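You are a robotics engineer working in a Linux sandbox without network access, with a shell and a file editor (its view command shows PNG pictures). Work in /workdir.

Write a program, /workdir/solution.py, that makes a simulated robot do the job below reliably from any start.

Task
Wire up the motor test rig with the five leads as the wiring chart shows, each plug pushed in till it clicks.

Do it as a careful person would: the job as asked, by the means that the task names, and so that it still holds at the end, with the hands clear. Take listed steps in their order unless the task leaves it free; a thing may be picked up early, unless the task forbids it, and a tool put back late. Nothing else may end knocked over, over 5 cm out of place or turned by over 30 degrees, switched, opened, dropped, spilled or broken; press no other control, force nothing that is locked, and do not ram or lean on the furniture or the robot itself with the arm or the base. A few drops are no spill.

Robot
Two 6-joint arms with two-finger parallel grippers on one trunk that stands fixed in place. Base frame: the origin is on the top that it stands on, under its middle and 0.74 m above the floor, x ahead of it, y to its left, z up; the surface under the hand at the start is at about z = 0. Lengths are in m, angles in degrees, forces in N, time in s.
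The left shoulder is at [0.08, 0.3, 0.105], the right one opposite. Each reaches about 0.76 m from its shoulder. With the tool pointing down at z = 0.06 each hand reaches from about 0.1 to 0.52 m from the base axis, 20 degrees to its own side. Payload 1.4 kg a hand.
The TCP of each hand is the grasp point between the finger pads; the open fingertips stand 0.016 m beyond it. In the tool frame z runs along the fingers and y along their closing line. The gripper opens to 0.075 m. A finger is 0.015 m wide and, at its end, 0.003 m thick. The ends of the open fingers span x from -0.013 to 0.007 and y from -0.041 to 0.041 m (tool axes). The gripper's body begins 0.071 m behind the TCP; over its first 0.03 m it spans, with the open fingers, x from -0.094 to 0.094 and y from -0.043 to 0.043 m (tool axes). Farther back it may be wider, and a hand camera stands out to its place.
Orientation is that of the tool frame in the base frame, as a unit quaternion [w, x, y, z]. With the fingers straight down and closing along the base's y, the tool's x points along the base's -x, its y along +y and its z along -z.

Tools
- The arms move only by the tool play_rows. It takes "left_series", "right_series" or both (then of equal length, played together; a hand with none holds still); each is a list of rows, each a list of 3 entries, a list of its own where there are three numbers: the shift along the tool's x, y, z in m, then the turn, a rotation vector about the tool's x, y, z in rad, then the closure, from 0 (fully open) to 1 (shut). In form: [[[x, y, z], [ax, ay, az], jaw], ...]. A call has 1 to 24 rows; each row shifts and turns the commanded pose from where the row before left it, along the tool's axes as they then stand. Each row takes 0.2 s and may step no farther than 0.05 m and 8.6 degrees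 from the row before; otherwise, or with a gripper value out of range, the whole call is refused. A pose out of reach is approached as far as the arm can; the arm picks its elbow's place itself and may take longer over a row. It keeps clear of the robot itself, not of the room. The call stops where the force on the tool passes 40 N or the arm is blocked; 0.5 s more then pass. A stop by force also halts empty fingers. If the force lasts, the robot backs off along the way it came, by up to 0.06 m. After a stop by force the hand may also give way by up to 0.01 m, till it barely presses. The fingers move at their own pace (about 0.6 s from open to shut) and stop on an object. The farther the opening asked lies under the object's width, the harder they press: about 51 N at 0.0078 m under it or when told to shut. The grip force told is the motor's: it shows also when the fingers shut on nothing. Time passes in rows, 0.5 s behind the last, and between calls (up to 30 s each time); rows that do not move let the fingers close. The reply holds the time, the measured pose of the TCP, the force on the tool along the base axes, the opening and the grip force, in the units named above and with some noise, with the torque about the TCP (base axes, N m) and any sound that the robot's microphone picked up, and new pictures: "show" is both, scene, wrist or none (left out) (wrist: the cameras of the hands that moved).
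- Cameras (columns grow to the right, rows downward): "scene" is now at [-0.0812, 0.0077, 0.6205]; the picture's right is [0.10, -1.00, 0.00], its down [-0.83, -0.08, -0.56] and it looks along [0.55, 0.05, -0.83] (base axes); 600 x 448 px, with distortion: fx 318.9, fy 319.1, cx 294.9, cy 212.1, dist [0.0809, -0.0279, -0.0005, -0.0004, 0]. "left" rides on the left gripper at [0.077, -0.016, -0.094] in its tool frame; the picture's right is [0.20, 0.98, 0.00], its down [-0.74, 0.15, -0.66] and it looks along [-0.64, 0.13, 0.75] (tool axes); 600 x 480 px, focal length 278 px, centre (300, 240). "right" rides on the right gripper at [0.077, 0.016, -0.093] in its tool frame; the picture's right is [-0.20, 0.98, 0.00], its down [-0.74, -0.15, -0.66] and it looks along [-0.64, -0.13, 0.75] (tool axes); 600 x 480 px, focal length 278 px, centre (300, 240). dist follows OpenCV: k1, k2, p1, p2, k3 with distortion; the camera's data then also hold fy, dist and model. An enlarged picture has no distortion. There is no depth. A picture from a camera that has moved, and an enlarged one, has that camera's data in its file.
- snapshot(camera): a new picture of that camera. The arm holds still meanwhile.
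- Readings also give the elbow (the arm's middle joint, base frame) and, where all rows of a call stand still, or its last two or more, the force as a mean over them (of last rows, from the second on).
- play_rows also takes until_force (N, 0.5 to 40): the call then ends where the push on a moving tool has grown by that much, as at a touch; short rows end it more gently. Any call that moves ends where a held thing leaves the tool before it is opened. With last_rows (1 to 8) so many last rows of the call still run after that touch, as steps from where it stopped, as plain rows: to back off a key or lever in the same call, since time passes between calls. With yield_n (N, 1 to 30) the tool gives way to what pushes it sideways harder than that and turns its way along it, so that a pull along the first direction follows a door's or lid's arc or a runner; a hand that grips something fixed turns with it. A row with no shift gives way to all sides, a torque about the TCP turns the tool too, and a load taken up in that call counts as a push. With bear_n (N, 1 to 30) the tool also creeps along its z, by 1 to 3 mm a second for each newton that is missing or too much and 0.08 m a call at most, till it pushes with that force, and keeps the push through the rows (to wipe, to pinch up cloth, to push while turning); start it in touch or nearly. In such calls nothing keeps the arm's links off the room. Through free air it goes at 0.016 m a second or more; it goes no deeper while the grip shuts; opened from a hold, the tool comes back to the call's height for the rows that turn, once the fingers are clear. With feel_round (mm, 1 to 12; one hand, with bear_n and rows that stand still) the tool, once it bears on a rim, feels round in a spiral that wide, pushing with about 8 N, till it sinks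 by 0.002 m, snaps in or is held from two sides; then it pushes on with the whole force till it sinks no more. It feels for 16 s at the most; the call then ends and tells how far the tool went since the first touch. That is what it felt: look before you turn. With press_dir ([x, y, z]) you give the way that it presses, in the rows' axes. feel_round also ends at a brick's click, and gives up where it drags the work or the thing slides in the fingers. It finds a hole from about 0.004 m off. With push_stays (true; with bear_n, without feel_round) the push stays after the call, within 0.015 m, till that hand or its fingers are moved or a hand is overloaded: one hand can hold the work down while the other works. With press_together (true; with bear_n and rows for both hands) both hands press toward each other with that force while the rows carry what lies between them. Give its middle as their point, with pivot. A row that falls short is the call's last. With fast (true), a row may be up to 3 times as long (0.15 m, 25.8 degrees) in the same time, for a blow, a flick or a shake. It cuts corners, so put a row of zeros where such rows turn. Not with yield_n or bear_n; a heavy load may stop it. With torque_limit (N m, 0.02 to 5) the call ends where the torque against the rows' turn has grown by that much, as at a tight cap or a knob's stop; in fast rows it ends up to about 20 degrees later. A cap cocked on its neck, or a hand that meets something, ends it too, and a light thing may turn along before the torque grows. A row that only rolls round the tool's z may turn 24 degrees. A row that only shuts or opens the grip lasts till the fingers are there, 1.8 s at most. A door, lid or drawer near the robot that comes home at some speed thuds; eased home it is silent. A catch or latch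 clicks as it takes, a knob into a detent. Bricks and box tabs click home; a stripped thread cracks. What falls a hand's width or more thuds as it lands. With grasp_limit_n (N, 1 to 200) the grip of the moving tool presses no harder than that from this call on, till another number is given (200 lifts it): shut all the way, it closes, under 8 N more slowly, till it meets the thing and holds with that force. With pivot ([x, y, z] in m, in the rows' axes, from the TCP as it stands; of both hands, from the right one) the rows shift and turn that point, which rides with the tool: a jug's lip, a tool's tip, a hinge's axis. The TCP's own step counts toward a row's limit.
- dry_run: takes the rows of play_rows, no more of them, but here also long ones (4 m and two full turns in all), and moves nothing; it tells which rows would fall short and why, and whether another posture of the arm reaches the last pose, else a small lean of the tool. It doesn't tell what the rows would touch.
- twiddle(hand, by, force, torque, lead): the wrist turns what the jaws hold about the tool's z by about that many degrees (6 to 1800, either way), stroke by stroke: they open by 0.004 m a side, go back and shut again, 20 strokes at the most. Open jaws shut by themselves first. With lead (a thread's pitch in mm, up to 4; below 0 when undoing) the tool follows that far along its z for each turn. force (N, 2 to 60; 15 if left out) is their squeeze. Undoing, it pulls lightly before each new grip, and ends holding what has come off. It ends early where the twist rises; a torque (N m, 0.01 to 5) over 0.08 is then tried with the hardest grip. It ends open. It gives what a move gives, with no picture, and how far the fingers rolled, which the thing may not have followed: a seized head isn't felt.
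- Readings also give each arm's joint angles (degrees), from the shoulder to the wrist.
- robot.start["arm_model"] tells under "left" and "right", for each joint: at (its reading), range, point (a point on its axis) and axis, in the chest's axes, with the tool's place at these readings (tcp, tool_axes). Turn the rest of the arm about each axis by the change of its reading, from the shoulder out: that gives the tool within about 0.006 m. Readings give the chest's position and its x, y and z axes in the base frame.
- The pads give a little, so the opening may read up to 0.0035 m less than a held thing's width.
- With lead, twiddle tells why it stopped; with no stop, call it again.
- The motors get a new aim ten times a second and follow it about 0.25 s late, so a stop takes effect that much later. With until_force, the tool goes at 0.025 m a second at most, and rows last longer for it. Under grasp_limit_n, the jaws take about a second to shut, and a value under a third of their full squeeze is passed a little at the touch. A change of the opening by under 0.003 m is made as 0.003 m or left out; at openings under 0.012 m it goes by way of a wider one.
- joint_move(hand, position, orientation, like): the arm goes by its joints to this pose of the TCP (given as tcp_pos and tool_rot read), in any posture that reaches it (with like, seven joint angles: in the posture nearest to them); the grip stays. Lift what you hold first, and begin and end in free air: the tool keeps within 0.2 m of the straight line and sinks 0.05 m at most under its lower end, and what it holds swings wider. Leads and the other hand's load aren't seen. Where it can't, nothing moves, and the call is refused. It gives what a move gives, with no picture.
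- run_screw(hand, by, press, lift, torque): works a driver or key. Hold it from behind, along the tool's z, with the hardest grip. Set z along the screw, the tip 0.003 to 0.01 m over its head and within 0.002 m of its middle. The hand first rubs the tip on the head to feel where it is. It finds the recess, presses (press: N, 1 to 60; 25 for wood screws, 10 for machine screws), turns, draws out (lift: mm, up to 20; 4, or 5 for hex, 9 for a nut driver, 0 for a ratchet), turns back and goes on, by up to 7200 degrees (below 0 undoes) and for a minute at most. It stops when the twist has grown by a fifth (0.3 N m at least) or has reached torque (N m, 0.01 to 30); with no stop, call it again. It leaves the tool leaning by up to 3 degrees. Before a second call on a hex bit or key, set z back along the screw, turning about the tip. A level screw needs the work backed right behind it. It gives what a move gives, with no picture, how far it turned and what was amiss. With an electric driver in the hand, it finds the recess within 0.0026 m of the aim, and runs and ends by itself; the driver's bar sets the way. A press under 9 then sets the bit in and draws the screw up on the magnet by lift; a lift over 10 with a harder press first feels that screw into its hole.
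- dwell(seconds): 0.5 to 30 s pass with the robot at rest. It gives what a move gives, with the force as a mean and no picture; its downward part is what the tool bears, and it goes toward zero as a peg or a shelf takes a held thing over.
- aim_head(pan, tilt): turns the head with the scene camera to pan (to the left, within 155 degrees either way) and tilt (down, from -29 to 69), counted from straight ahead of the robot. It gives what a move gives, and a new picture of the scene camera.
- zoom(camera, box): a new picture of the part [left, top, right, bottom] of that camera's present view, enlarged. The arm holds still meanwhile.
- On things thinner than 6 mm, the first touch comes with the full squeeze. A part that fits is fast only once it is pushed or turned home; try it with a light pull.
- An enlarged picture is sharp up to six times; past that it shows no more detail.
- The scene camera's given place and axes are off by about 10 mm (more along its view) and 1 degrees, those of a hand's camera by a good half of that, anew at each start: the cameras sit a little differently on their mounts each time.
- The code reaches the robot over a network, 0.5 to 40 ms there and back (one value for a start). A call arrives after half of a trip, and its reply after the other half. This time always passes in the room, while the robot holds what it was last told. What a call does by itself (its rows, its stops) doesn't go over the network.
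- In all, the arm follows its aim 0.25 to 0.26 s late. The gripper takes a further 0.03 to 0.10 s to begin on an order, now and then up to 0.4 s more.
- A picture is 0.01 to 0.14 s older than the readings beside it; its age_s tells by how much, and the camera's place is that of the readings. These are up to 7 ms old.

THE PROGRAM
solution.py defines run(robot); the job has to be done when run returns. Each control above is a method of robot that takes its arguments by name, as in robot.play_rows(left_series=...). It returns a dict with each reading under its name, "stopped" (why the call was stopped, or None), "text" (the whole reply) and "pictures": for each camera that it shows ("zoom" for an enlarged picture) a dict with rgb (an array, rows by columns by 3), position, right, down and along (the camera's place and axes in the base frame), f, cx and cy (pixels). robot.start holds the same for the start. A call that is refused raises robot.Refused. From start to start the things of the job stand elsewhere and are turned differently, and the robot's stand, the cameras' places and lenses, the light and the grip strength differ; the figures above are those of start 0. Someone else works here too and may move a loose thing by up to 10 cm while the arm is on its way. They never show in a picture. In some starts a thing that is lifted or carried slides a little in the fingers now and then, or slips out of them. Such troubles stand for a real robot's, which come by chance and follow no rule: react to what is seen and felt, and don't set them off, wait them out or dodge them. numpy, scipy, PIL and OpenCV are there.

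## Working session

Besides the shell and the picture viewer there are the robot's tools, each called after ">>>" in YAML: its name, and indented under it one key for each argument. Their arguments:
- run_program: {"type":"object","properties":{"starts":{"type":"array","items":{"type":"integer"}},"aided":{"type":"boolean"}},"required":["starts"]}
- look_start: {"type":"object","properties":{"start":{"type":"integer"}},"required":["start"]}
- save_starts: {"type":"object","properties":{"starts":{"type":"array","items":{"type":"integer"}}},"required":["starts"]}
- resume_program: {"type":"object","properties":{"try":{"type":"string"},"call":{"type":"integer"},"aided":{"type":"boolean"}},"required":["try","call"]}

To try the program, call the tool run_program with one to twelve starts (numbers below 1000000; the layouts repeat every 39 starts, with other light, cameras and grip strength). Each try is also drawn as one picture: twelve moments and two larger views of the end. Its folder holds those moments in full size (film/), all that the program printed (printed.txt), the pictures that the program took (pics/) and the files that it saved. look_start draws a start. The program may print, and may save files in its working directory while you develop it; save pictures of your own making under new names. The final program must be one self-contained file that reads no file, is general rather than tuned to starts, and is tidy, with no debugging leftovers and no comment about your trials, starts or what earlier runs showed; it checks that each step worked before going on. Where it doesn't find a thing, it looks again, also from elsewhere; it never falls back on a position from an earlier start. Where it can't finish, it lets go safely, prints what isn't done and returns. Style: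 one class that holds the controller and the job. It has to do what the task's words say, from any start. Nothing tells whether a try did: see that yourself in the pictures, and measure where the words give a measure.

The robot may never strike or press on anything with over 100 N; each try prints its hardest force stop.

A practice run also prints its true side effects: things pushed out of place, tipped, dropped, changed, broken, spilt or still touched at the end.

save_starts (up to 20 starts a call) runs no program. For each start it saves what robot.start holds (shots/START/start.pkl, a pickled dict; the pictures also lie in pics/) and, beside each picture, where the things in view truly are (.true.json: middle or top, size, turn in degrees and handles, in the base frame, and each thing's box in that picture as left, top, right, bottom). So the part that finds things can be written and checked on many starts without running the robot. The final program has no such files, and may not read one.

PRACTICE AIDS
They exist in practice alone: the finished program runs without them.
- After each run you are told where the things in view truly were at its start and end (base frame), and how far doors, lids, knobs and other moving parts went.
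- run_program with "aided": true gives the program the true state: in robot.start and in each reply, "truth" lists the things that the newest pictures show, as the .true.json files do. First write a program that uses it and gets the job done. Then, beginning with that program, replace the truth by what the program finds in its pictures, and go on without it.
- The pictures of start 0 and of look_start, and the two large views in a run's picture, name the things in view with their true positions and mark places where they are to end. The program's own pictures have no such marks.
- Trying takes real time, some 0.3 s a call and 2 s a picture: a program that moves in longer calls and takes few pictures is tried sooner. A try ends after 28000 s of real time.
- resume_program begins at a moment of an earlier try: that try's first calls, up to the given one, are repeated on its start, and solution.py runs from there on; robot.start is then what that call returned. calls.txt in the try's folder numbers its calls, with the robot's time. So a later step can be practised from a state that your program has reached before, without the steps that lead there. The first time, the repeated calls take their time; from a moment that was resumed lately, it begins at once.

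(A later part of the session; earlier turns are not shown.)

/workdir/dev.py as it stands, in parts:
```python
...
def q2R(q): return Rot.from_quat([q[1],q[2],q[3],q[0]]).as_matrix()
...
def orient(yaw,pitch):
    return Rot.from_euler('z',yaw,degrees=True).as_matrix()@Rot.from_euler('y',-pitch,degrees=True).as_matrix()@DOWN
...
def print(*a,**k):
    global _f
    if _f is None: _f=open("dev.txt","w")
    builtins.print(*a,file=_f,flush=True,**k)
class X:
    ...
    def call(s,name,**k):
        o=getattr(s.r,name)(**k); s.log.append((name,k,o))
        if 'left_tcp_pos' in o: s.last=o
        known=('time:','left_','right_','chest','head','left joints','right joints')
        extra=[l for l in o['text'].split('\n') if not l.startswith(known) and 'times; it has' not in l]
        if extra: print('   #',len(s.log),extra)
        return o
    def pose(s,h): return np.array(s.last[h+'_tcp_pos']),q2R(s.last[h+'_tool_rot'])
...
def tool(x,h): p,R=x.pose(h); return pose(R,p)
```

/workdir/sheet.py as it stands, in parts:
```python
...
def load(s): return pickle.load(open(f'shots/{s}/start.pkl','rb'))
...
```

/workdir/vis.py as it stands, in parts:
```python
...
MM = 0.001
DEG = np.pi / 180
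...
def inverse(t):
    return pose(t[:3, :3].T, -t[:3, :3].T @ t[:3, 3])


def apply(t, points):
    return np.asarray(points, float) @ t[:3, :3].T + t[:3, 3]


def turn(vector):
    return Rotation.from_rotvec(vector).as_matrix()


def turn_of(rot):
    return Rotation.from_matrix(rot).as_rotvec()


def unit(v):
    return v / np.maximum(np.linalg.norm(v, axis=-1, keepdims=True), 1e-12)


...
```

```bash
cd /workdir; cat dev.py; cat solution.py; cat draw.py; cat geo.py; cat runs/007_start0/dev.txt | tail -50
```

```text
import numpy as np, pickle, time, os
from scipy.spatial.transform import Rotation as Rot
np.set_printoptions(precision=2,suppress=True,linewidth=200)
def q2R(q): return Rot.from_quat([q[1],q[2],q[3],q[0]]).as_matrix()
DOWN=np.diag([-1.,1,-1])
def orient(yaw,pitch):
    return Rot.from_euler('z',yaw,degrees=True).as_matrix()@Rot.from_euler('y',-pitch,degrees=True).as_matrix()@DOWN
import builtins
_f=None
def print(*a,**k):
    global _f
    if _f is None: _f=open("dev.txt","w")
    builtins.print(*a,file=_f,flush=True,**k)
class X:
    def __init__(s,robot):
        s.r=robot; s.log=[]; s.last=robot.start
        s.cmd={h:(np.array(robot.start[h+'_tcp_pos']),q2R(robot.start[h+'_tool_rot'])) for h in('left','right')}
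        s.jaw={'left':0,'right':0}
    def call(s,name,**k):
        o=getattr(s.r,name)(**k); s.log.append((name,k,o))
        if 'left_tcp_pos' in o: s.last=o
        known=('time:','left_','right_','chest','head','left joints','right joints')
        extra=[l for l in o['text'].split('\n') if not l.startswith(known) and 'times; it has' not in l]
        if extra: print('   #',len(s.log),extra)
        return o
    def pose(s,h): return np.array(s.last[h+'_tcp_pos']),q2R(s.last[h+'_tool_rot'])
    def move(s,h,p,R,jaw=None,step=0.04,hold=0,**k):
        p0,R0=s.cmd[h]; p=np.array(p,float)
        if jaw is not None: s.jaw[h]=jaw
        rv=Rot.from_matrix(R0.T@R).as_rotvec()
        n=max(1,int(np.ceil(max(np.linalg.norm(p-p0)/step,np.linalg.norm(rv)/0.14))))
        rows=[];Rc=R0
        for i in range(n):
            rows.append([list(Rc.T@(p-p0)/n),list(rv/n),s.jaw[h]]); Rc=Rc@Rot.from_rotvec(rv/n).as_matrix()
        rows+=[[[0,0,0],[0,0,0],s.jaw[h]]]*hold
        o=s.call('play_rows',**{h+'_series':rows},**k); s.cmd[h]=(p,R)
        print(len(s.log),h,'cmd',p*1000,'err',np.round((np.array(o[h+'_tcp_pos'])-p)*1000,1),np.round(np.degrees(Rot.from_matrix(q2R(o[h+'_tool_rot'])@R.T).as_rotvec()),2),'F',o[h+'_wrist_force'],'w',o[h+'_grip_width'],o[h+'_finger_force'],o['stopped'],o['time'])
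        return o
    def settle(s,h,p,R,n=2,**k):
        p=np.array(p,float)
        for i in range(n):
            pm,Rm=s.pose(h); pc,Rc=s.cmd[h]
            s.move(h,pc+p-pm,R@Rm.T@Rc,**k)
            print('    true err',(s.pose(h)[0]-p)*1000,np.degrees(Rot.from_matrix(s.pose(h)[1]@R.T).as_rotvec()))
    def save(s): pickle.dump(s.log,open('log.pkl','wb'))

import vis as V
from vis import *
eul=lambda T:Rotation.from_matrix(T[:3,:3]).as_euler('xyz',degrees=True)
def zoom_at(x,h,uv,k):
    w,hh=600/k,480/k; l=min(max(uv[0]-w/2,0),600-w); t=min(max(uv[1]-hh/2,0),480-hh)
    return make_view(x.call('zoom',camera=h,box=[l,t,l+w,t+hh])['pictures']['zoom'])
def tool(x,h): p,R=x.pose(h); return pose(R,p)
import sys; sys.path.insert(0,'/workdir')
from dev import *
from dev import print
def run(robot):
    x=X(robot); h='left'; col='orange'; sock='tester C'
    x.cmd[h]=(np.array([0.3413,0.036,0.0407]),None)
    # rebuild the command's orientation from the logged error
    pm,Rm=x.pose(h); x.cmd[h]=(x.cmd[h][0],turn(-np.array([-0.23,0.14,-0.03])*DEG)@Rm); x.jaw[h]=1
    w=make_view(x.call('snapshot',camera=h)['pictures'][h]); mount=inverse(tool(x,h))@w.read
    rig=pose(turn(np.array([-1.4,4.2,-1.3])*DEG),(0.399,0.066,-0.005))
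    ax=np.array([-0.95,-0.01,0.31]);ax=unit(ax);yy=unit(np.cross(np.cross(ax,[0,1,0]),ax))
    P=inverse(mount)@pose(np.array([ax,yy,np.cross(ax,yy)]).T,np.array([-13.97,-5.31,22.11])*MM)
    S=np.array([0,SOCKETS[sock][0],SOCKET_Z]); first=[1]
    def look():
        nonlocal rig,P
        z=zoom_at(x,h,(290,230),2); tl=z.read@inverse(mount)
        q=fit_rig([z],rig,apply(inverse(rig),tl[:3,3]),np.array([.004,.004,.004,.02,.02,.02]),0.02 if first else 0);rig=q.pose;first.clear()
        y=zoom_at(x,h,(290,215),4.5)
        f=fit_plug(y,P,col,np.array([.002,.002,.002,1e-4,.05,.05]),np.array([2,1,0.7,0.5])*MM);P=f.pose
        T=inverse(rig)@z.read@P
        print('     tip',(apply(T,[0.0087,0,0])-S)*1e3,'ang',eul(T)[1:],'inhand',(mount@P)[:3,3]*1e3,'%.2f'%f.agree,q.agree[1:6],'rig',eul(rig))
        return T,z
    def servo(gap,n,off=(0,0)):
        for i in range(n):
            T,z=look(); tip=apply(T,[0.0087,0,0]); e=S+[-gap,off[0],off[1]]-tip
            rv=np.cross(T[:3,0],[1,0,0])
            if abs(e[1:]).max()<0.0005 and abs(e[0])<0.002 and np.linalg.norm(rv)<1.5*DEG: break
            D=rig[:3,:3]@turn(rv)@rig[:3,:3].T; pm,Rm=x.pose(h); tb=apply(rig,tip)
            dp=rig[:3,:3]@e+(D-np.eye(3))@(pm-tb)
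            x.move(h,x.cmd[h][0]+dp,D@x.cmd[h][1],hold=1)
    servo(0.012,5); servo(0.004,8)
    for i in range(22):
        d=rig[:3,0]*(0.002 if i<8 else 0.003)
        o=x.move(h,x.cmd[h][0]+d,x.cmd[h][1],hold=1); look()
        if 'click' in o['text'] or o['stopped']: break
    x.call('snapshot',camera='scene')
    x.save()
import numpy as np,cv2
def draw_plug(V,view,T,colour,marks=None,k=3,half=None,gain=1.3):
    c=V.project(view,V.apply(T,[-0.014,0,0])); half=half or int(0.03*view.f/T[2,3]); k=k if k else 200/half
    A=np.array([[k,0,(half-c[0])*k],[0,k,(half-c[1])*k]])
    im=cv2.warpAffine(np.clip(view.rgb*gain,0,255).astype(np.uint8),A,(int(2*half*k),)*2,flags=cv2.INTER_CUBIC)
    tr=lambda uv:((uv@A[:,:2].T+A[:,2])*16).astype(np.int32)
    if marks is None:
        for vs,look in V.plug_parts(V.LEADS[colour][0])[1:]:
            cv2.polylines(im,[tr(V.hull_of(view,T,vs).uv)],True,(0,255,0),1,cv2.LINE_AA,4)
    else:
        for p,w,q in zip(tr(V.project(view,V.apply(T,marks.points))),marks.weight,tr(marks.found)):
            cv2.circle(im,tuple(p),16,(0,255,0) if w>0 else (255,0,255),-1,cv2.LINE_AA,4)
            if w>0: cv2.line(im,tuple(p),tuple(q),(0,255,255),1,cv2.LINE_AA,4)
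    return im
import numpy as np, json, pickle, cv2
from PIL import Image
from scipy.spatial.transform import Rotation as Rot
def loadpic(path):
    d=json.load(open(path+'.json')); d={k:(np.array(v) if isinstance(v,list) else v) for k,v in d.items()}
    d['rgb']=np.array(Image.open(path+'.png').convert('RGB')); return d
def ray(c,u,v):
    d=c['right']*(u-c['cx'])/c['f']+c['down']*(v-c['cy'])/c['f']+c['along']; return d
def hit(c,u,v,p0=(0,0,0),n=(0,0,1)):
    d=ray(c,u,v); n=np.array(n,float); t=(np.array(p0)-c['position'])@n/(d@n); return c['position']+t*d
34 left cmd [373.11  47.93  37.  ] err [-4.4 -2.7 11.8] [-1.08  1.5  -0.59] F [-1.6, -0.7, 8.0] w 0.0105 51.3 None 25.2
     tip [-4.24 -0.46  1.95] ang [ 0.1  -0.15] inhand [-13.09  -5.22  22.03] 0.60 [0.85 1.   1.   0.6  1.1 ] rig [-1.39  2.95 -1.01]
37 left cmd [373.21  48.26  34.98] err [-4.6 -3.1 13.4] [-0.85  1.35 -0.82] F [-1.6, 0.1, 7.6] w 0.0105 51.1 None 26.2
     tip [-4.29 -0.47  1.88] ang [-0.39 -0.2 ] inhand [-13.08  -5.21  22.03] 0.57 [0.85 1.   1.   0.55 1.1 ] rig [-1.34  3.1  -0.96]
40 left cmd [373.51  48.59  33.27] err [-4.8 -3.2 14.9] [-1.    0.73 -0.92] F [-1.0, -1.0, 8.2] w 0.0105 51.3 None 27.3
41 left cmd [375.51  48.56  33.16] err [-6.7 -3.1 15. ] [-1.    0.73 -0.92] F [-2.8, -0.3, 8.2] w 0.0105 50.7 None 28.2
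     tip [-4.25 -0.48  1.81] ang [-0.67 -0.24] inhand [-13.1   -5.23  22.04] 0.60 [0.85 1.   1.   0.65 1.1 ] rig [-1.33  3.13 -0.94]
44 left cmd [377.5   48.52  33.05] err [-8.7 -3.1 15. ] [-1.    0.73 -0.92] F [-3.6, 0.0, 6.5] w 0.0105 50.7 None 29.2
     tip [-4.25 -0.45  1.84] ang [-0.7  -0.17] inhand [-13.11  -5.2   22.02] 0.60 [0.85 1.   1.   0.6  1.1 ] rig [-1.33  3.11 -0.95]
47 left cmd [379.5   48.49  32.94] err [-10.6  -2.9  15.1] [-0.89  0.73 -0.9 ] F [-5.1, 0.8, 6.4] w 0.0105 51.0 None 30.2
     tip [-4.23 -0.44  1.84] ang [-0.72 -0.16] inhand [-13.14  -5.19  22.05] 0.60 [0.85 1.   1.   0.65 1.1 ] rig [-1.31  3.1  -0.93]
50 left cmd [381.5   48.46  32.84] err [-12.5  -2.9  15.2] [-0.89  0.73 -0.9 ] F [-5.6, 1.1, 6.6] w 0.0105 50.8 None 31.3
     tip [-4.21 -0.45  1.82] ang [-0.74 -0.13] inhand [-13.15  -5.19  22.07] 0.60 [0.85 1.   1.   0.65 1.1 ] rig [-1.31  3.13 -0.96]
53 left cmd [383.49  48.42  32.73] err [-14.4  -2.8  15.3] [-0.76  0.96 -1.  ] F [-5.9, 1.5, 5.3] w 0.0105 50.7 None 32.4
     tip [-4.22 -0.43  1.84] ang [-0.62 -0.07] inhand [-13.15  -5.16  22.05] 0.59 [0.85 1.   1.   0.65 1.1 ] rig [-1.3   3.16 -0.97]
56 left cmd [385.49  48.39  32.62] err [-16.4  -2.7  15.4] [-0.87  1.2  -1.01] F [-6.7, 3.2, 5.6] w 0.0105 50.6 None 33.4
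     tip [-4.26 -0.43  1.9 ] ang [-0.06 -0.04] inhand [-13.08  -5.17  21.97] 0.59 [0.85 1.   1.   0.65 1.1 ] rig [-1.34  3.03 -0.97]
59 left cmd [387.49  48.36  32.51] err [-18.2  -2.7  15.6] [-0.85  1.65 -1.12] F [-5.9, 1.1, 6.5] w 0.0105 51.1 None 34.5
     tip [-4.11 -0.44  1.85] ang [ 0.22 -0.14] inhand [-13.15  -5.17  22.06] 0.59 [0.85 1.   1.   0.65 1.1 ] rig [-1.38  3.03 -1.  ]
62 left cmd [389.48  48.32  32.4 ] err [-20.   -2.5  15.9] [-0.84  2.01 -1.24] F [-6.2, 1.1, 7.7] w 0.0105 51.1 None 35.5
     tip [-4.06 -0.4   1.89] ang [ 0.65 -0.28] inhand [-13.17  -5.15  22.06] 0.60 [0.85 1.   1.   0.6  1.1 ] rig [-1.36  2.92 -0.91]
65 left cmd [392.48  48.27  32.25] err [-22.7  -2.4  16.4] [-0.61  2.58 -1.2 ] F [-8.1, 1.6, 7.3] w 0.0105 51.0 None 36.6
     tip [-4.02 -0.44  1.92] ang [ 1.26 -0.44] inhand [-13.18  -5.16  22.08] 0.57 [0.85 1.   1.   0.65 1.1 ] rig [-1.38  2.88 -0.89]
68 left cmd [395.47  48.23  32.1 ] err [-25.5  -2.3  16.8] [-0.69  2.92 -1.44] F [-8.1, 1.6, 7.5] w 0.0105 51.1 None 37.6
     tip [-3.92 -0.42  1.92] ang [ 1.62 -0.54] inhand [-13.19  -5.16  22.07] 0.60 [0.85 1.   1.   0.6  1.1 ] rig [-1.38  2.85 -0.87]
71 left cmd [398.47  48.18  31.95] err [-28.2  -2.2  17.1] [-0.68  3.5  -1.56] F [-8.9, 1.3, 7.2] w 0.0105 51.2 None 38.7
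     tip [-3.84 -0.42  1.93] ang [ 2.31 -0.71] inhand [-13.2   -5.16  22.09] 0.59 [0.85 1.   1.   0.6  1.1 ] rig [-1.43  2.73 -0.89]
74 left cmd [401.47  48.14  31.81] err [-30.8  -2.3  17.4] [-0.55  4.2  -1.65] F [-8.7, 1.4, 8.5] w 0.0105 51.2 None 39.8
     tip [-3.71 -0.42  1.92] ang [ 2.92 -0.86] inhand [-13.22  -5.15  22.1 ] 0.61 [0.85 1.   1.   0.6  1.1 ] rig [-1.44  2.65 -0.84]
77 left cmd [404.46  48.09  31.67] err [-33.6  -2.2  17.7] [-0.53  4.54 -1.76] F [-9.0, 1.9, 8.3] w 0.0105 51.6 None 40.8
     tip [-3.74 -0.42  1.97] ang [ 3.43 -1.06] inhand [-13.19  -5.17  22.07] 0.57 [0.8 1.  1.  0.6 1.1] rig [-1.42  2.58 -0.78]
80 left cmd [407.46  48.05  31.54] err [-36.3  -2.2  18.1] [-0.39  5.12 -1.97] F [-10.0, 1.3, 7.6] w 0.0105 50.8 None 41.9
     tip [-3.6  -0.43  1.99] ang [ 4.02 -1.11] inhand [-13.25  -5.15  22.13] 0.59 [0.75 1.   1.   0.6  1.1 ] rig [-1.46  2.55 -0.79]
83 left cmd [410.46  48.01  31.4 ] err [-39.   -1.9  18.5] [-0.27  5.58 -1.95] F [-11.2, 1.6, 9.0] w 0.0105 51.1 None 43.0
     tip [-3.67 -0.4   2.18] ang [ 4.54 -1.11] inhand [-13.24  -5.14  22.11] 0.60 [0.85 1.   1.   0.6  1.1 ] rig [-1.45  2.44 -0.72]
86 left cmd [413.45  47.97  31.27] err [-42.   -1.9  18.9] [-0.16  6.15 -1.94] F [-11.1, 0.7, 8.9] w 0.0105 51.4 None 44.0
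     tip [-3.86 -0.38  2.26] ang [ 5.16 -1.09] inhand [-13.26  -5.15  22.13] 0.61 [0.85 1.   1.   0.6  1.1 ] rig [-1.47  2.41 -0.72]
89 left cmd [416.45  47.93  31.15] err [-45.   -1.7  19.3] [-0.05  6.62 -1.92] F [-11.7, 1.5, 9.8] w 0.0105 51.3 None 45.1
     tip [-4.06 -0.35  2.21] ang [ 5.69 -1.12] inhand [-13.27  -5.17  22.14] 0.60 [0.85 1.   1.   0.6  1.1 ] rig [-1.5   2.34 -0.7 ]
92 left cmd [419.45  47.9   31.03] err [-47.9  -1.9  19.7] [ 0.18  7.3  -1.88] F [-13.6, 1.6, 9.7] w 0.0105 51.2 None 46.1
     tip [-4.37 -0.25  2.18] ang [ 6.39 -1.06] inhand [-13.25  -5.15  22.13] 0.57 [0.85 1.   1.   0.65 1.1 ] rig [-1.55  2.31 -0.71]
95 left cmd [422.45  47.86  30.9 ] err [-50.9  -1.8  20.1] [ 0.31  8.11 -1.98] F [-13.3, 2.2, 9.9] w 0.0105 51.0 None 47.2
     tip [-4.75 -0.17  2.23] ang [ 7.19 -1.21] inhand [-13.28  -5.17  22.15] 0.54 [0.85 1.   1.   0.65 1.1 ] rig [-1.53  2.29 -0.61]
98 left cmd [425.44  47.83  30.78] err [-53.9  -1.7  20.4] [ 0.31  8.57 -1.98] F [-13.3, 0.9, 9.0] w 0.0105 51.2 None 48.2
     tip [-4.89 -0.12  2.21] ang [ 7.64 -1.21] inhand [-13.33  -5.12  22.2 ] 0.55 [0.85 1.   1.   0.65 1.1 ] rig [-1.51  2.22 -0.6 ]
101 left cmd [428.44  47.8   30.67] err [-56.9  -1.3  20.8] [ 0.32  9.26 -2.09] F [-13.3, 1.5, 10.1] w 0.0105 51.5 None 49.3
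     tip [-5.2  -0.2   2.27] ang [ 8.4 -1.4] inhand [-13.34  -5.18  22.2 ] 0.54 [0.85 1.   1.   0.6  1.1 ] rig [-1.58  2.14 -0.59]
104 left cmd [431.44  47.77  30.56] err [-59.9  -1.3  21.2] [ 0.34  9.84 -2.2 ] F [-15.0, -0.1, 10.1] w 0.0105 51.3 None 50.4
     tip [-5.52 -0.13  2.32] ang [ 9.12 -1.41] inhand [-13.32  -5.15  22.19] 0.56 [0.85 1.   1.   0.65 1.1 ] rig [-1.57  2.11 -0.54]
   # 107 ['taken']
```

```bash
cd /workdir; ls runs/007_start0/pics | head -100 | tr '\n' ' '; head -40 runs/007_start0/dev.txt; cat mont.py; cat runs/005_start0/calls.txt | cut -c1-200
```

```text
028_left.json 028_left.png 029_zoom.json 029_zoom.png 030_zoom.json 030_zoom.png 032_zoom.json 032_zoom.png 033_zoom.json 033_zoom.png 035_zoom.json 035_zoom.png 036_zoom.json 036_zoom.png 039_zoom.json 039_zoom.png 040_zoom.json 040_zoom.png 042_zoom.json 042_zoom.png 043_zoom.json 043_zoom.png 045_zoom.json 045_zoom.png 046_zoom.json 046_zoom.png 048_zoom.json 048_zoom.png 049_zoom.json 049_zoom.png 051_zoom.json 051_zoom.png 052_zoom.json 052_zoom.png 055_zoom.json 055_zoom.png 056_zoom.json 056_zoom.png 058_zoom.json 058_zoom.png 059_zoom.json 059_zoom.png 061_zoom.json 061_zoom.png 062_zoom.json 062_zoom.png 064_zoom.json 064_zoom.png 065_zoom.json 065_zoom.png 067_zoom.json 067_zoom.png 068_zoom.json 068_zoom.png 072_zoom.json 072_zoom.png 073_zoom.json 073_zoom.png 075_zoom.json 075_zoom.png 076_zoom.json 076_zoom.png 078_zoom.json 078_zoom.png 079_zoom.json 079_zoom.png 081_zoom.json 081_zoom.png 082_zoom.json 082_zoom.png 085_zoom.json 085_zoom.png 086_zoom.json 086_zoom.png 088_zoom.json 088_zoom.png 089_zoom.json 089_zoom.png 091_zoom.json 091_zoom.png 092_zoom.json 092_zoom.png 094_zoom.json 094_zoom.png 095_zoom.json 095_zoom.png 097_zoom.json 097_zoom.png 098_zoom.json 098_zoom.png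 101_zoom.json 101_zoom.png 102_zoom.json 102_zoom.png 104_zoom.json 104_zoom.png 105_zoom.json 105_zoom.png 107_zoom.json 107_zoom.png    # 1 ['taken']
     tip [-30.39  -3.38  -4.4 ] ang [-0.97  1.08] inhand [-13.65  -5.09  22.29] 0.63 [1.1 1.  0.  1.  1.1] rig [-1.44  4.1  -1.31]
4 left cmd [360.44  39.61  44.13] err [-1.  -0.   3.1] [-0.33 -1.04  0.48] F [-2.5, 2.4, -1.4] w 0.0105 50.9 None 14.6
     tip [-12.46  -5.47   0.02] ang [-0.49  0.36] inhand [-13.43  -5.13  22.05] 0.56 [1.   1.   1.   0.85 1.1 ] rig [-1.38  3.58 -1.12]
7 left cmd [361.18  45.25  44.17] err [-0.2 -1.5  2.9] [-0.29 -0.94  0.62] F [-0.8, 0.4, -0.7] w 0.0105 50.5 None 15.7
     tip [-11.35  -1.72  -0.54] ang [0.25 0.03] inhand [-13.41  -5.16  22.04] 0.55 [1.1  1.   0.85 1.   1.1 ] rig [-1.54  3.36 -1.09]
10 left cmd [360.52  47.01  44.58] err [ 0.6 -2.9  2.5] [-0.27 -0.57  0.53] F [-0.1, -1.2, -0.3] w 0.0105 51.2 None 16.8
     tip [-11.29  -1.51  -0.57] ang [ 0.36 -0.08] inhand [-13.37  -5.17  21.99] 0.55 [1.1  1.   0.85 1.   1.1 ] rig [-1.56  3.31 -1.07]
13 left cmd [359.75  48.5   44.99] err [ 1.8 -3.6  2.1] [-0.27 -0.21  0.44] F [-0.6, -0.7, -0.5] w 0.0105 51.1 None 17.8
     tip [-10.86  -0.69  -0.62] ang [0.42 0.12] inhand [-13.35  -5.13  21.99] 0.55 [1.1  1.   0.75 1.   1.1 ] rig [-1.62  3.3  -1.16]
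16 left cmd [358.53  49.29  45.45] err [-0.7 -1.  -2.7] [0.37 0.79 0.27] F [0.6, -1.2, 0.6] w 0.0105 51.2 None 18.9
     tip [-13.83   2.8   -6.03] ang [0.68 0.01] inhand [-13.68  -5.06  22.39] 0.56 [1.1  1.   0.   0.55 1.1 ] rig [-1.66  3.42 -1.19]
19 left cmd [368.43  46.45  50.63] err [-4.5 -0.9 -2.3] [-0.07  0.43  0.09] F [-0.5, 0.1, -0.5] w 0.0105 51.2 None 19.9
     tip [-8.85 -0.29  0.91] ang [ 0.21 -0.52] inhand [-13.32  -5.16  21.98] 0.56 [1.1  1.   1.   0.75 1.1 ] rig [-1.45  3.16 -1.02]
22 left cmd [373.12  46.38  49.35] err [-4.6 -1.6  2.7] [-0.62  0.16 -0.05] F [-2.1, 1.1, -1.4] w 0.0105 51.2 None 21.0
     tip [-4.35 -0.99  4.86] ang [-0.09 -0.33] inhand [-13.22  -5.21  21.88] 0.56 [0.85 1.   1.   0.   1.1 ] rig [-1.34  3.02 -0.93]
25 left cmd [373.22  47.09  44.51] err [-4.6 -1.7  5.2] [-0.43  0.4  -0.23] F [-1.2, 0.9, -0.3] w 0.0105 50.7 None 22.1
     tip [-4.24 -0.23  2.24] ang [ 0.74 -0.01] inhand [-13.14  -5.19  22.1 ] 0.56 [0.9 1.  1.  0.5 1.1] rig [-1.46  3.03 -1.07]
28 left cmd [373.11  47.25  41.9 ] err [-4.5 -2.3  7.7] [-0.53  1.14 -0.28] F [-0.3, -0.4, 1.5] w 0.0105 50.7 None 23.1
     tip [-4.35 -0.44  2.28] ang [ 0.77 -0.08] inhand [-13.08  -5.2   22.02] 0.56 [0.85 1.   1.   0.55 1.1 ] rig [-1.4   3.   -0.99]
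31 left cmd [373.09  47.58  39.24] err [-4.5 -2.6  9.8] [-0.84  1.34 -0.54] F [-0.9, -0.8, 6.7] w 0.0105 50.9 None 24.1
     tip [-4.24 -0.46  2.04] ang [ 0.39 -0.11] inhand [-13.09  -5.21  22.03] 0.57 [0.85 1.   1.   0.6  1.1 ] rig [-1.41  2.87 -1.06]
34 left cmd [373.11  47.93  37.  ] err [-4.4 -2.7 11.8] [-1.08  1.5  -0.59] F [-1.6, -0.7, 8.0] w 0.0105 51.3 None 25.2
     tip [-4.24 -0.46  1.95] ang [ 0.1  -0.15] inhand [-13.09  -5.22  22.03] 0.60 [0.85 1.   1.   0.6  1.1 ] rig [-1.39  2.95 -1.01]
37 left cmd [373.21  48.26  34.98] err [-4.6 -3.1 13.4] [-0.85  1.35 -0.82] F [-1.6, 0.1, 7.6] w 0.0105 51.1 None 26.2
     tip [-4.29 -0.47  1.88] ang [-0.39 -0.2 ] inhand [-13.08  -5.21  22.03] 0.57 [0.85 1.   1.   0.55 1.1 ] rig [-1.34  3.1  -0.96]
40 left cmd [373.51  48.59  33.27] err [-4.8 -3.2 14.9] [-1.    0.73 -0.92] F [-1.0, -1.0, 8.2] w 0.0105 51.3 None 27.3
41 left cmd [375.51  48.56  33.16] err [-6.7 -3.1 15. ] [-1.    0.73 -0.92] F [-2.8, -0.3, 8.2] w 0.0105 50.7 None 28.2
     tip [-4.25 -0.48  1.81] ang [-0.67 -0.24] inhand [-13.1   -5.23  22.04] 0.60 [0.85 1.   1.   0.65 1.1 ] rig [-1.33  3.13 -0.94]
44 left cmd [377.5   48.52  33.05] err [-8.7 -3.1 15. ] [-1.    0.73 -0.92] F [-3.6, 0.0, 6.5] w 0.0105 50.7 None 29.2
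     tip [-4.25 -0.45  1.84] ang [-0.7  -0.17] inhand [-13.11  -5.2   22.02] 0.60 [0.85 1.   1.   0.6  1.1 ] rig [-1.33  3.11 -0.95]
47 left cmd [379.5   48.49  32.94] err [-10.6  -2.9  15.1] [-0.89  0.73 -0.9 ] F [-5.1, 0.8, 6.4] w 0.0105 51.0 None 30.2
     tip [-4.23 -0.44  1.84] ang [-0.72 -0.16] inhand [-13.14  -5.19  22.05] 0.60 [0.85 1.   1.   0.65 1.1 ] rig [-1.31  3.1  -0.93]
50 left cmd [381.5   48.46  32.84] err [-12.5  -2.9  15.2] [-0.89  0.73 -0.9 ] F [-5.6, 1.1, 6.6] w 0.0105 50.8 None 31.3
     tip [-4.21 -0.45  1.82] ang [-0.74 -0.13] inhand [-13.15  -5.19  22.07] 0.60 [0.85 1.   1.   0.65 1.1 ] rig [-1.31  3.13 -0.96]
53 left cmd [383.49  48.42  32.73] err [-14.4  -2.8  15.3] [-0.76  0.96 -1.  ] F [-5.9, 1.5, 5.3] w 0.0105 50.7 None 32.4
     tip [-4.22 -0.43  1.84] ang [-0.62 -0.07] inhand [-13.15  -5.16  22.05] 0.59 [0.85 1.   1.   0.65 1.1 ] rig [-1.3   3.16 -0.97]
56 left cmd [385.49  48.39  32.62] err [-16.4  -2.7  15.4] [-0.87  1.2  -1.01] F [-6.7, 3.2, 5.6] w 0.0105 50.6 None 33.4
     tip [-4.26 -0.43  1.9 ] ang [-0.06 -0.04] inhand [-13.08  -5.17  21.97] 0.59 [0.85 1.   1.   0.65 1.1 ] rig [-1.34  3.03 -0.97]
59 left cmd [387.49  48.36  32.51] err [-18.2  -2.7  15.6] [-0.85  1.65 -1.12] F [-5.9, 1.1, 6.5] w 0.0105 51.1 None 34.5
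import sys,numpy as np
from PIL import Image
def mont(files,out,cols=2,scale=1.0):
    ims=[Image.open(f).convert('RGB') if isinstance(f,str) else Image.fromarray(f) for f in files]
    ims=[i.resize((int(i.width*scale),int(i.height*scale)),Image.LANCZOS) for i in ims] if scale!=1 else ims
    w=max(i.width for i in ims);h=max(i.height for i in ims);rows=(len(ims)+cols-1)//cols
    M=Image.new('RGB',(w*cols,h*rows))
    for k,i in enumerate(ims): M.paste(i,(k%cols*w,k//cols*h))
    M.save(out)
if __name__=='__main__':
    mont(sys.argv[4:],sys.argv[1],int(sys.argv[2]),float(sys.argv[3]))
1 1.8 s play_rows
2 1.8 s zoom
3 2.9 s play_rows
4 2.9 s zoom
5 3.9 s play_rows
6 3.9 s zoom
7 4.6 s play_rows
8 5.3 s play_rows
9 6.0 s play_rows
10 6.8 s play_rows
11 6.8 s snapshot
12 6.8 s zoom
13 7.5 s play_rows
14 8.2 s play_rows
15 8.2 s snapshot
16 8.3 s zoom
17 9.2 s play_rows
18 9.2 s zoom
19 10.3 s play_rows
20 10.3 s zoom
21 11.2 s play_rows
22 12.0 s play_rows
23 12.8 s play_rows
24 13.5 s play_rows
25 13.5 s snapshot
26 13.5 s zoom
27 13.5 s zoom
28 13.6 s zoom
29 14.3 s play_rows
30 14.3 s zoom
31 15.0 s play_rows
32 15.0 s zoom
33 15.8 s play_rows
34 15.8 s zoom
35 16.5 s play_rows
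36 16.5 s zoom
37 17.2 s play_rows
38 17.3 s zoom
39 18.0 s play_rows
40 18.0 s zoom
41 18.7 s play_rows
42 18.7 s zoom
43 19.5 s play_rows
44 19.5 s zoom
45 20.2 s play_rows
46 20.2 s zoom
47 20.9 s play_rows
48 20.9 s zoom
49 21.7 s play_rows
50 21.7 s zoom
51 22.4 s play_rows
52 22.4 s zoom
53 23.1 s play_rows
54 23.2 s zoom
55 23.9 s play_rows
56 23.9 s zoom
57 24.6 s play_rows
58 24.6 s zoom
59 25.4 s play_rows
60 25.4 s zoom
61 26.1 s play_rows
62 26.1 s zoom
63 26.9 s play_rows
64 26.9 s zoom
65 27.6 s play_rows
66 27.6 s zoom
67 28.3 s play_rows
68 28.4 s zoom
69 29.1 s play_rows
70 29.1 s zoom
71 29.8 s play_rows
72 29.8 s zoom
73 30.6 s play_rows
74 30.6 s zoom
75 31.3 s play_rows
76 31.3 s zoom
77 32.0 s play_rows
78 32.1 s zoom
79 32.8 s play_rows
80 32.8 s zoom
81 33.7 s play_rows
82 33.7 s zoom
83 34.5 s play_rows
84 34.5 s zoom
85 35.2 s play_rows
86 35.2 s zoom
87 35.9 s play_rows
88 35.9 s zoom
89 36.7 s play_rows
90 36.7 s zoom
91 37.4 s play_rows
92 37.4 s zoom
93 38.1 s play_rows
94 38.1 s zoom
95 38.9 s play_rows
96 38.9 s zoom
97 39.6 s play_rows
98 39.6 s zoom
99 40.4 s play_rows
100 40.4 s zoom
101 41.1 s play_rows
102 41.1 s zoom
103 41.8 s play_rows
104 41.8 s zoom
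105 42.6 s play_rows
106 42.6 s zoom
107 43.3 s play_rows
108 43.3 s zoom
109 44.0 s play_rows
110 44.1 s zoom
111 44.8 s play_rows
112 44.8 s zoom
```

View /workdir/start0/pics/000_scene.png

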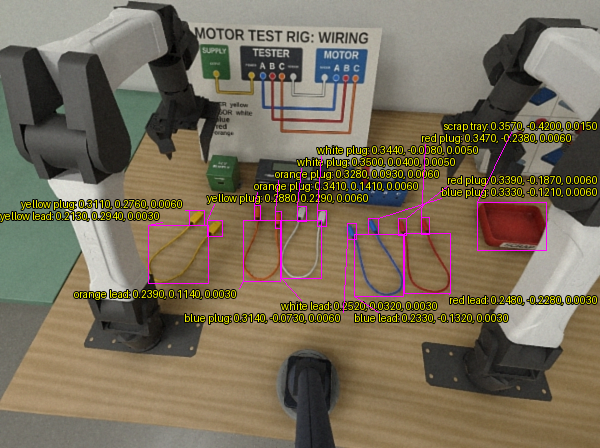

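```bash
cd /workdir; python3 mont.py tmp/m.png 3 0.8 runs/007_start0/pics/{029,030,051,052,055,056}_zoom.png; ls runs/007_start0/ runs/007_start0/film; ls runs/007_start0/pics | tail -4
```

```text
runs/007_start0/:
calls.txt
dev.txt
film
film.png
log.pkl
pics
printed.txt
solution.py

runs/007_start0/film:
00_0s.png
01_5s.png
02_11s.png
03_17s.png
04_22s.png
05_27s.png
06_32s.png
07_38s.png
08_43s.png
09_48s.png
10_51s.png
11_51s.png
140_zoom.json
140_zoom.png
141_scene.json
141_scene.png
```

View /workdir/tmp/m.png

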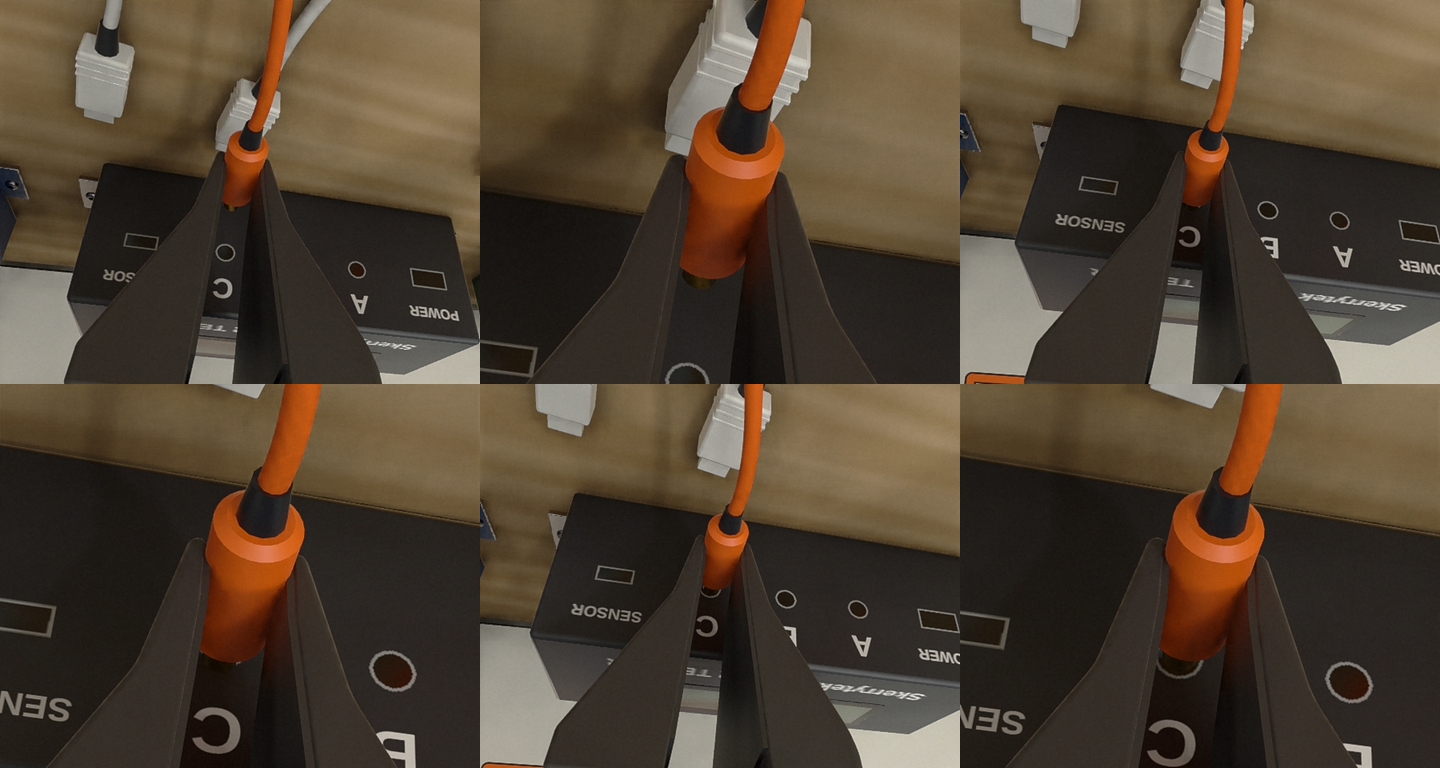

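```bash
cd /workdir; python3 -c "
import pickle,numpy as np
np.set_printoptions(precision=4,suppress=True,linewidth=200)
s=pickle.load(open('shots/0/start.pkl','rb'))
print(s.keys())
import pprint; pprint.pprint(s['arm_model'],width=200)
L=pickle.load(open('runs/007_start0/log.pkl','rb'))
print(L[3][2]['text']); print(L[-4][2]['text'])
"; sed -n 22,32p runs/007_start0/calls.txt; tail -3 runs/007_start0/calls.txt
```

```text
dict_keys(['stopped', 'text', 'time', 'left_tcp_pos', 'left_tool_rot', 'left_wrist_force', 'left_torque', 'left_grip_width', 'left_finger_force', 'left_joint angles', 'left_elbow', 'right_tcp_pos', 'right_tool_rot', 'right_wrist_force', 'right_torque', 'right_grip_width', 'right_finger_force', 'right_joint angles', 'right_elbow', 'chest position', 'chest axes', 'head pan, tilt', 'pictures', 'arm_model'])
{'left': {'at': [0.47, 25.21, 0.0, 76.21, 79.27, 89.36, 0.71],
          'axis': [[0.0, 0.0, -1.0], [0.0082, 1.0, 0.0], [0.0, 0.0, 0.0], [0.0082, 1.0, 0.0], [0.0082, 1.0, 0.0], [0.9999, -0.0082, -0.0122], [0.0123, 0.0111, 0.9999]],
          'point': [[0.06, 0.3, -0.0409], [0.08, 0.2998, 0.0], [0.08, 0.2998, 0.0], [0.1925, 0.2989, 0.2389], [0.4445, 0.2968, 0.2492], [0.4831, 0.2965, 0.1747], [0.4431, 0.2965, 0.1399]],
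          'range': [[-148.0, 173.0], [-88.0, 118.0], [0.0, 0.0], [2.0, 175.0], [-88.0, 88.0], [2.0, 178.0], [-118.0, 118.0]],
          'slides': [False, False, False, False, False, False, False],
          'tcp': [0.3975, 0.2948, 0.0094],
          'tool_axes': [[-0.9999, -0.0042, 0.0123], [-0.0043, 0.9999, -0.011], [-0.0123, -0.0111, -0.9999]]},
 'right': {'at': [0.44, 25.95, 0.0, 73.46, 81.76, 89.45, 0.67],
           'axis': [[0.0, 0.0, 1.0], [-0.0076, 1.0, 0.0], [0.0, 0.0, 0.0], [-0.0076, 1.0, 0.0], [-0.0076, 1.0, 0.0], [-0.9998, -0.0076, 0.0203], [-0.0203, 0.0094, -0.9998]],
           'point': [[0.06, -0.3, -0.0409], [0.08, -0.2998, 0.0], [0.08, -0.2998, 0.0], [0.1955, -0.2989, 0.2374], [0.447, -0.297, 0.2566], [0.485, -0.2968, 0.1818], [0.4448, -0.2967, 0.1473]],
           'range': [[-148.0, 173.0], [-88.0, 118.0], [0.0, 0.0], [2.0, 175.0], [-88.0, 88.0], [2.0, 178.0], [-118.0, 118.0]],
           'slides': [False, False, False, False, False, False, False],
           'tcp': [0.3981, -0.2953, 0.0172],
           'tool_axes': [[-0.9998, 0.0042, 0.0204], [0.0043, 0.9999, 0.0093], [-0.0203, 0.0094, -0.9998]]}}
time: 14.6
left_tcp_pos: [0.3594, 0.0396, 0.0472]
left_tool_rot: [0.131, 0.003, 0.991, -0.001]
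left_wrist_force: [-2.5, 2.4, -1.4]
left_torque: [0.0, -0.03, 0.04]
left_grip_width: 0.0105
left_finger_force: 50.9
left_joint angles: [41.0, 25.7, 0.0, 89.8, 53.0, 99.6, 39.7]
left_elbow: [0.1611, 0.212, 0.3429]
right_tcp_pos: [0.3982, -0.2951, 0.1223]
right_tool_rot: [-0.01, 0.002, 1.0, 0.004]
right_wrist_force: [0.6, 0.8, 0.0]
right_torque: [0.01, -0.01, 0.0]
right_grip_width: 0.075
right_finger_force: 0.1
right_joint angles: [0.5, 25.9, 0.0, 73.5, 81.7, 89.4, 0.7]
right_elbow: [0.1961, -0.299, 0.342]
left joints allow a turn about the tool's z of: [160.0, -80.0]
chest position: [0.0001, -0.0001, 0.105]
chest axes: [[1.0, 0.0, 0.0], [0.0, 1.0, 0.0], [0.0, 0.0, 1.0]]
head pan, tilt: [5.6, 56.3]
time: 50.4
left_tcp_pos: [0.3715, 0.0465, 0.0518]
left_tool_rot: [0.062, 0.018, 0.998, 0.003]
left_wrist_force: [-15.0, -0.1, 10.1]
left_torque: [0.01, -0.46, 0.14]
left_grip_width: 0.0105
left_finger_force: 51.3
left_joint angles: [37.4, 33.0, 0.0, 77.7, 63.8, 94.5, 35.1]
left_elbow: [0.19, 0.2009, 0.3259]
right_tcp_pos: [0.3981, -0.2951, 0.1223]
right_tool_rot: [-0.01, 0.002, 1.0, 0.004]
right_wrist_force: [-0.5, -0.3, 0.1]
right_torque: [-0.01, 0.03, -0.01]
right_grip_width: 0.075
right_finger_force: 0.0
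right_joint angles: [0.5, 26.0, 0.0, 73.5, 81.8, 89.4, 0.7]
right_elbow: [0.1961, -0.299, 0.342]
left joints allow a turn about the tool's z of: [160.0, -80.0]
chest position: [0.0001, -0.0001, 0.105]
chest axes: [[1.0, 0.0, 0.0001], [0.0, 1.0, 0.0], [-0.0001, 0.0, 1.0]]
head pan, tilt: [5.6, 56.3]
22 12.0 s play_rows
23 12.8 s play_rows
24 13.5 s play_rows
25 13.5 s snapshot
26 13.5 s zoom
27 13.7 s zoom
28 14.6 s play_rows
29 14.6 s zoom
30 14.7 s zoom
31 15.7 s play_rows
32 15.7 s zoom
129 50.4 s zoom
130 50.5 s zoom
131 50.5 s snapshot
```

View /workdir/runs/007_start0/film/05_27s.png

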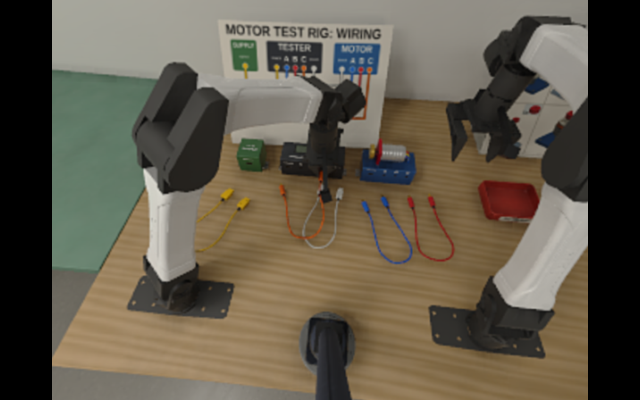

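```bash
cd /workdir; cat > arm.py <<'EOF'
from vis import *
JOINTS=[0,1,3,4,5,6]
class Arm:
    def __init__(s,start,hand):
        m=start['arm_model'][hand]; s.hand=hand
        chest=pose(np.array(start['chest axes']).T,start['chest position'])
        s.at=np.array(m['at'])[JOINTS]*DEG; s.range=np.array(m['range'])[JOINTS]*DEG
        s.axes=unit(np.array(m['axis'])[JOINTS]@chest[:3,:3].T); s.points=apply(chest,np.array(m['point'])[JOINTS])
        s.tool=chest@pose(Rotation.from_matrix(np.array(m['tool_axes']).T).as_matrix(),m['tcp'])
    def fk(s,q):
        T=np.eye(4); ax=[];pt=[]
        for a,p,d in zip(s.axes,s.points,q-s.at):
            ax.append(T[:3,:3]@a); pt.append(apply(T,p)); R=turn(a*d); T=T@pose(R,p-R@p)
        T=T@s.tool; ax=np.array(ax)
        return T,np.vstack([np.cross(ax,T[:3,3]-np.array(pt)).T,ax.T])
    def ik(s,T,q):
        for _ in range(8):
            C,J=s.fk(q); e=np.r_[T[:3,3]-C[:3,3],turn_of(T[:3,:3]@C[:3,:3].T)]
            q=q+np.linalg.solve(J,e)
        return q
EOF
cat > t_arm.py <<'EOF'
import pickle,re
from arm import *
from dev import q2R
np.set_printoptions(precision=2,suppress=True,linewidth=200)
s=pickle.load(open('shots/0/start.pkl','rb')); A=Arm(s,'left')
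L=pickle.load(open('runs/007_start0/log.pkl','rb'))
lines=[l for l in open('runs/007_start0/dev.txt') if ' cmd ' in l]
rows=[o for n,k,o in L if n=='play_rows']
for l,o in zip(lines,rows):
    v=[np.array(x.split(),float) for x in re.findall(r'\[([^\],]*)\]',l)[:3]]
    T=pose(q2R(o['left_tool_rot']),o['left_tcp_pos']); q=np.array(o['left_joint angles'])[JOINTS]*DEG
    C=pose(turn(-v[2]*DEG)@T[:3,:3],v[0]*MM)
    F,J=A.fk(q); qm=A.ik(T,q); qc=A.ik(C,q)
    tau=-J.T@np.r_[o['left_wrist_force'],o['left_torque']]
    print((F[:3,3]-T[:3,3])*1e3,'e',(qc-qm)/DEG,'tau',tau)
EOF
python3 t_arm.py
```

```text
[ 0.07  0.09 -0.2 ] e [-0.29  1.21 -1.12  0.8  -0.57 -0.68] tau [ 0.11 -0.71 -1.37 -0.85 -0.06  0.07]
[-0.12  0.19 -0.17] e [-0.34  0.77 -0.48  0.48 -0.56 -0.88] tau [-0.05 -0.31 -0.44 -0.22  0.   -0.01]
[-0.4  -0.18 -0.17] e [-0.34  0.14  0.35 -0.02 -0.32 -0.83] tau [-0.38 -0.06  0.14  0.18  0.16 -0.06]
[ 0.09  0.15 -0.17] e [-0.2  -0.42  1.09 -0.44 -0.05 -0.65] tau [-0.34 -0.21 -0.16 -0.03  0.17 -0.05]
[ 0.14 -0.03 -0.13] e [-0.08 -0.93  0.79 -0.76  0.16 -0.39] tau [-0.2   0.28  0.51  0.29  0.09 -0.06]
[-0.04  0.27 -0.  ] e [-0.37  0.26 -0.89  0.26  0.23 -0.52] tau [-0.1  -0.21 -0.26 -0.11  0.08 -0.  ]
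[ 0.15 -0.28 -0.32] e [-0.35  0.92 -0.72  0.01  0.51 -0.42] tau [-0.21 -0.65 -1.04 -0.59  0.11  0.05]
[ 0.28 -0.16  0.08] e [-0.35  0.74  0.12 -0.93  0.55 -0.24] tau [-0.08 -0.24 -0.56 -0.41  0.07  0.08]
[-0.12  0.56 -0.28] e [-0.17  0.3   1.39 -2.26  1.13 -0.13] tau [-0.18  0.54  0.37  0.    0.08 -0.03]
[-0.45 -0.07 -0.22] e [-0.04  0.43  1.7  -2.6   1.57  0.15] tau [-0.44  2.61  1.8   0.15  0.12 -0.07]
[-0.22  0.37 -0.42] e [ 0.07  0.54  2.01 -2.98  1.89  0.24] tau [-0.59  3.08  1.98  0.05  0.17 -0.06]
[ 0.   -0.1  -0.18] e [-0.1   0.61  2.3  -3.34  1.64  0.36] tau [-0.38  2.9   1.73 -0.08  0.1  -0.  ]
[ 0.18 -0.52  0.09] e [-0.25  1.23  1.69 -2.78  1.36  0.38] tau [-0.57  3.21  2.26  0.24  0.16 -0.04]
[ 0.08 -0.55  0.09] e [-0.41  1.56  1.23 -2.68  1.32  0.22] tau [-0.82  3.13  1.75 -0.18  0.28 -0.02]
[ 0.08 -0.45  0.19] e [-0.6   1.87  0.77 -2.56  1.28  0.03] tau [-0.92  2.42  1.03 -0.43  0.28 -0.  ]
[-0.35 -0.37  0.26] e [-0.78  2.15  0.36 -2.54  1.15 -0.15] tau [-1.04  2.27  0.5  -0.85  0.35  0.02]
[-0.08  0.23 -0.41] e [-0.94  2.47 -0.1  -2.43  1.11 -0.31] tau [-1.11  2.33  0.39 -0.97  0.36  0.07]
[-0.13  0.18 -0.44] e [-1.09  2.56 -0.2  -2.69  1.14 -0.36] tau [-0.98  1.8  -0.11 -1.14  0.34  0.01]
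[ 0.21 -0.35 -0.01] e [-1.14  2.82 -0.55 -2.74  1.36 -0.46] tau [-0.72  1.88 -0.48 -1.5   0.24  0.12]
[ 0.   -0.43  0.05] e [-1.18  2.81 -0.47 -3.16  1.64 -0.44] tau [-1.12  2.3   0.3  -1.04  0.4  -0.  ]
[ 0.25 -0.07  0.25] e [-1.22  2.88 -0.51 -3.49  1.87 -0.41] tau [-1.23  2.75  0.55 -1.09  0.46  0.03]
[ 0.15 -0.04 -0.25] e [-1.36  2.84 -0.31 -4.28  2.   -0.62] tau [-1.51  2.42 -0.16 -1.62  0.59  0.02]
[ 0.26 -0.38 -0.24] e [-1.47  3.15 -0.7  -4.4   2.29 -0.54] tau [-1.53  2.59 -0.03 -1.55  0.55  0.03]
[ 0.25 -0.26 -0.06] e [-1.53  3.22 -0.74 -4.91  2.64 -0.55] tau [-1.84  2.42 -0.27 -1.7   0.68  0.03]
[-0.16 -0.05 -0.23] e [-1.62  3.07 -0.46 -5.68  2.95 -0.6 ] tau [-1.73  2.93  0.09 -1.68  0.68  0.  ]
[ 0.38  0.08 -0.22] e [-1.75  3.33 -0.8  -5.9   3.13 -0.65] tau [-1.67  2.83 -0.12 -1.82  0.65  0.05]
[ 0.1  -0.01 -0.05] e [-1.86  3.31 -0.72 -6.51  3.38 -0.59] tau [-2.1   2.51 -0.46 -1.99  0.84  0.01]
[-0.03 -0.2   0.04] e [-1.97  3.43 -0.81 -7.    3.52 -0.74] tau [-2.3   3.13 -0.29 -2.13  0.84  0.01]
[ 0.16 -0.13  0.34] e [-2.1   3.48 -0.83 -7.59  3.74 -0.9 ] tau [-2.53  3.15 -0.12 -1.98  0.89 -0.04]
[ 0.05 -0.37 -0.1 ] e [-2.23  3.63 -1.02 -8.02  3.89 -1.08] tau [-2.4   3.52 -0.1  -2.16  0.84 -0.06]
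[ 0.2   0.02 -0.02] e [-2.39  3.49 -0.76 -8.87  4.06 -1.29] tau [-2.83  3.35 -0.62 -2.61  1.   -0.06]
[-0.08 -0.39 -0.13] e [-2.45  3.37 -0.52 -9.72  4.43 -1.29] tau [-2.54  3.48 -0.55 -2.62  0.86 -0.07]
[-0.06  0.34 -0.08] e [ -2.56   3.57  -0.83 -10.02   4.66  -1.43] tau [-2.93  3.17 -0.57 -2.45  1.06 -0.13]
[ 0.28 -0.16  0.07] e [ -2.57   3.66  -0.93 -10.56   5.05  -1.38] tau [-2.76  3.59 -0.4  -2.56  1.02 -0.09]
[ 0.16 -0.14 -0.01] e [ -2.66   3.77  -1.08 -11.02   5.36  -1.39] tau [-3.69  3.58 -0.5  -2.66  1.38 -0.16]
```

```bash
cd /workdir; cat > solution.py <<'EOF'
import sys; sys.path.insert(0,'/workdir')
from dev import *
from dev import print
from arm import *
def quat(R): q=Rotation.from_matrix(R).as_quat(); return [float(q[3]),*map(float,q[:3])]
def run(robot):
    x=X(robot); H=('left','right'); A={h:Arm(robot.start,h) for h in H}; C={};Q={}
    for h,y in zip(H,(0.12,-0.15)):
        C[h]=pose(orient(0,15),(0.33,y,0.13))
        x.call('joint_move',hand=h,position=list(C[h][:3,3]),orientation=quat(C[h][:3,:3]))
        Q[h]=A[h].ik(C[h],np.array(x.last[h+'_joint angles'])[JOINTS]*DEG)
    Q0=dict(Q); data=[]
    def go(ds):
        ser={}
        for h in H:
            rows=[]
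            for d in ds:
                Q[h]=Q0[h]+d*DEG*np.array([1,1,1,2,2,2]); N=A[h].fk(Q[h])[0]; D=inverse(C[h])@N; C[h]=N
                rows.append([list(D[:3,3]),list(turn_of(D[:3,:3])),0])
            ser[h+'_series']=rows
        o=x.call('play_rows',**ser)
        rec={}
        for h in H:
            qm=A[h].ik(tool(x,h),Q[h]); J=A[h].fk(qm)[1]
            rec[h]=((Q[h]-Q0[h])/DEG,(qm-Q0[h])/DEG,-J.T@np.r_[o[h+'_wrist_force'],o[h+'_torque']])
        data.append(rec)
    go([0])
    for d in list(np.arange(1,14)*0.15)+list(np.arange(12,-14,-1)*0.15): go([d])
    for d in list(np.arange(-4,5)*0.5)+list(np.arange(3,-5,-1)*0.5): go([d])
    for d in (-1,0,1,2,1,0,-1,-2,0,2,0,-2): go([d])
    for c in (0,0.3,0.1,-0.2):
        go([c+(-1)**k*a for k,a in enumerate(np.linspace(1.4,0,12))])
    pickle.dump(data,open('id.pkl','wb'))
EOF
```

```text
(no output)
```

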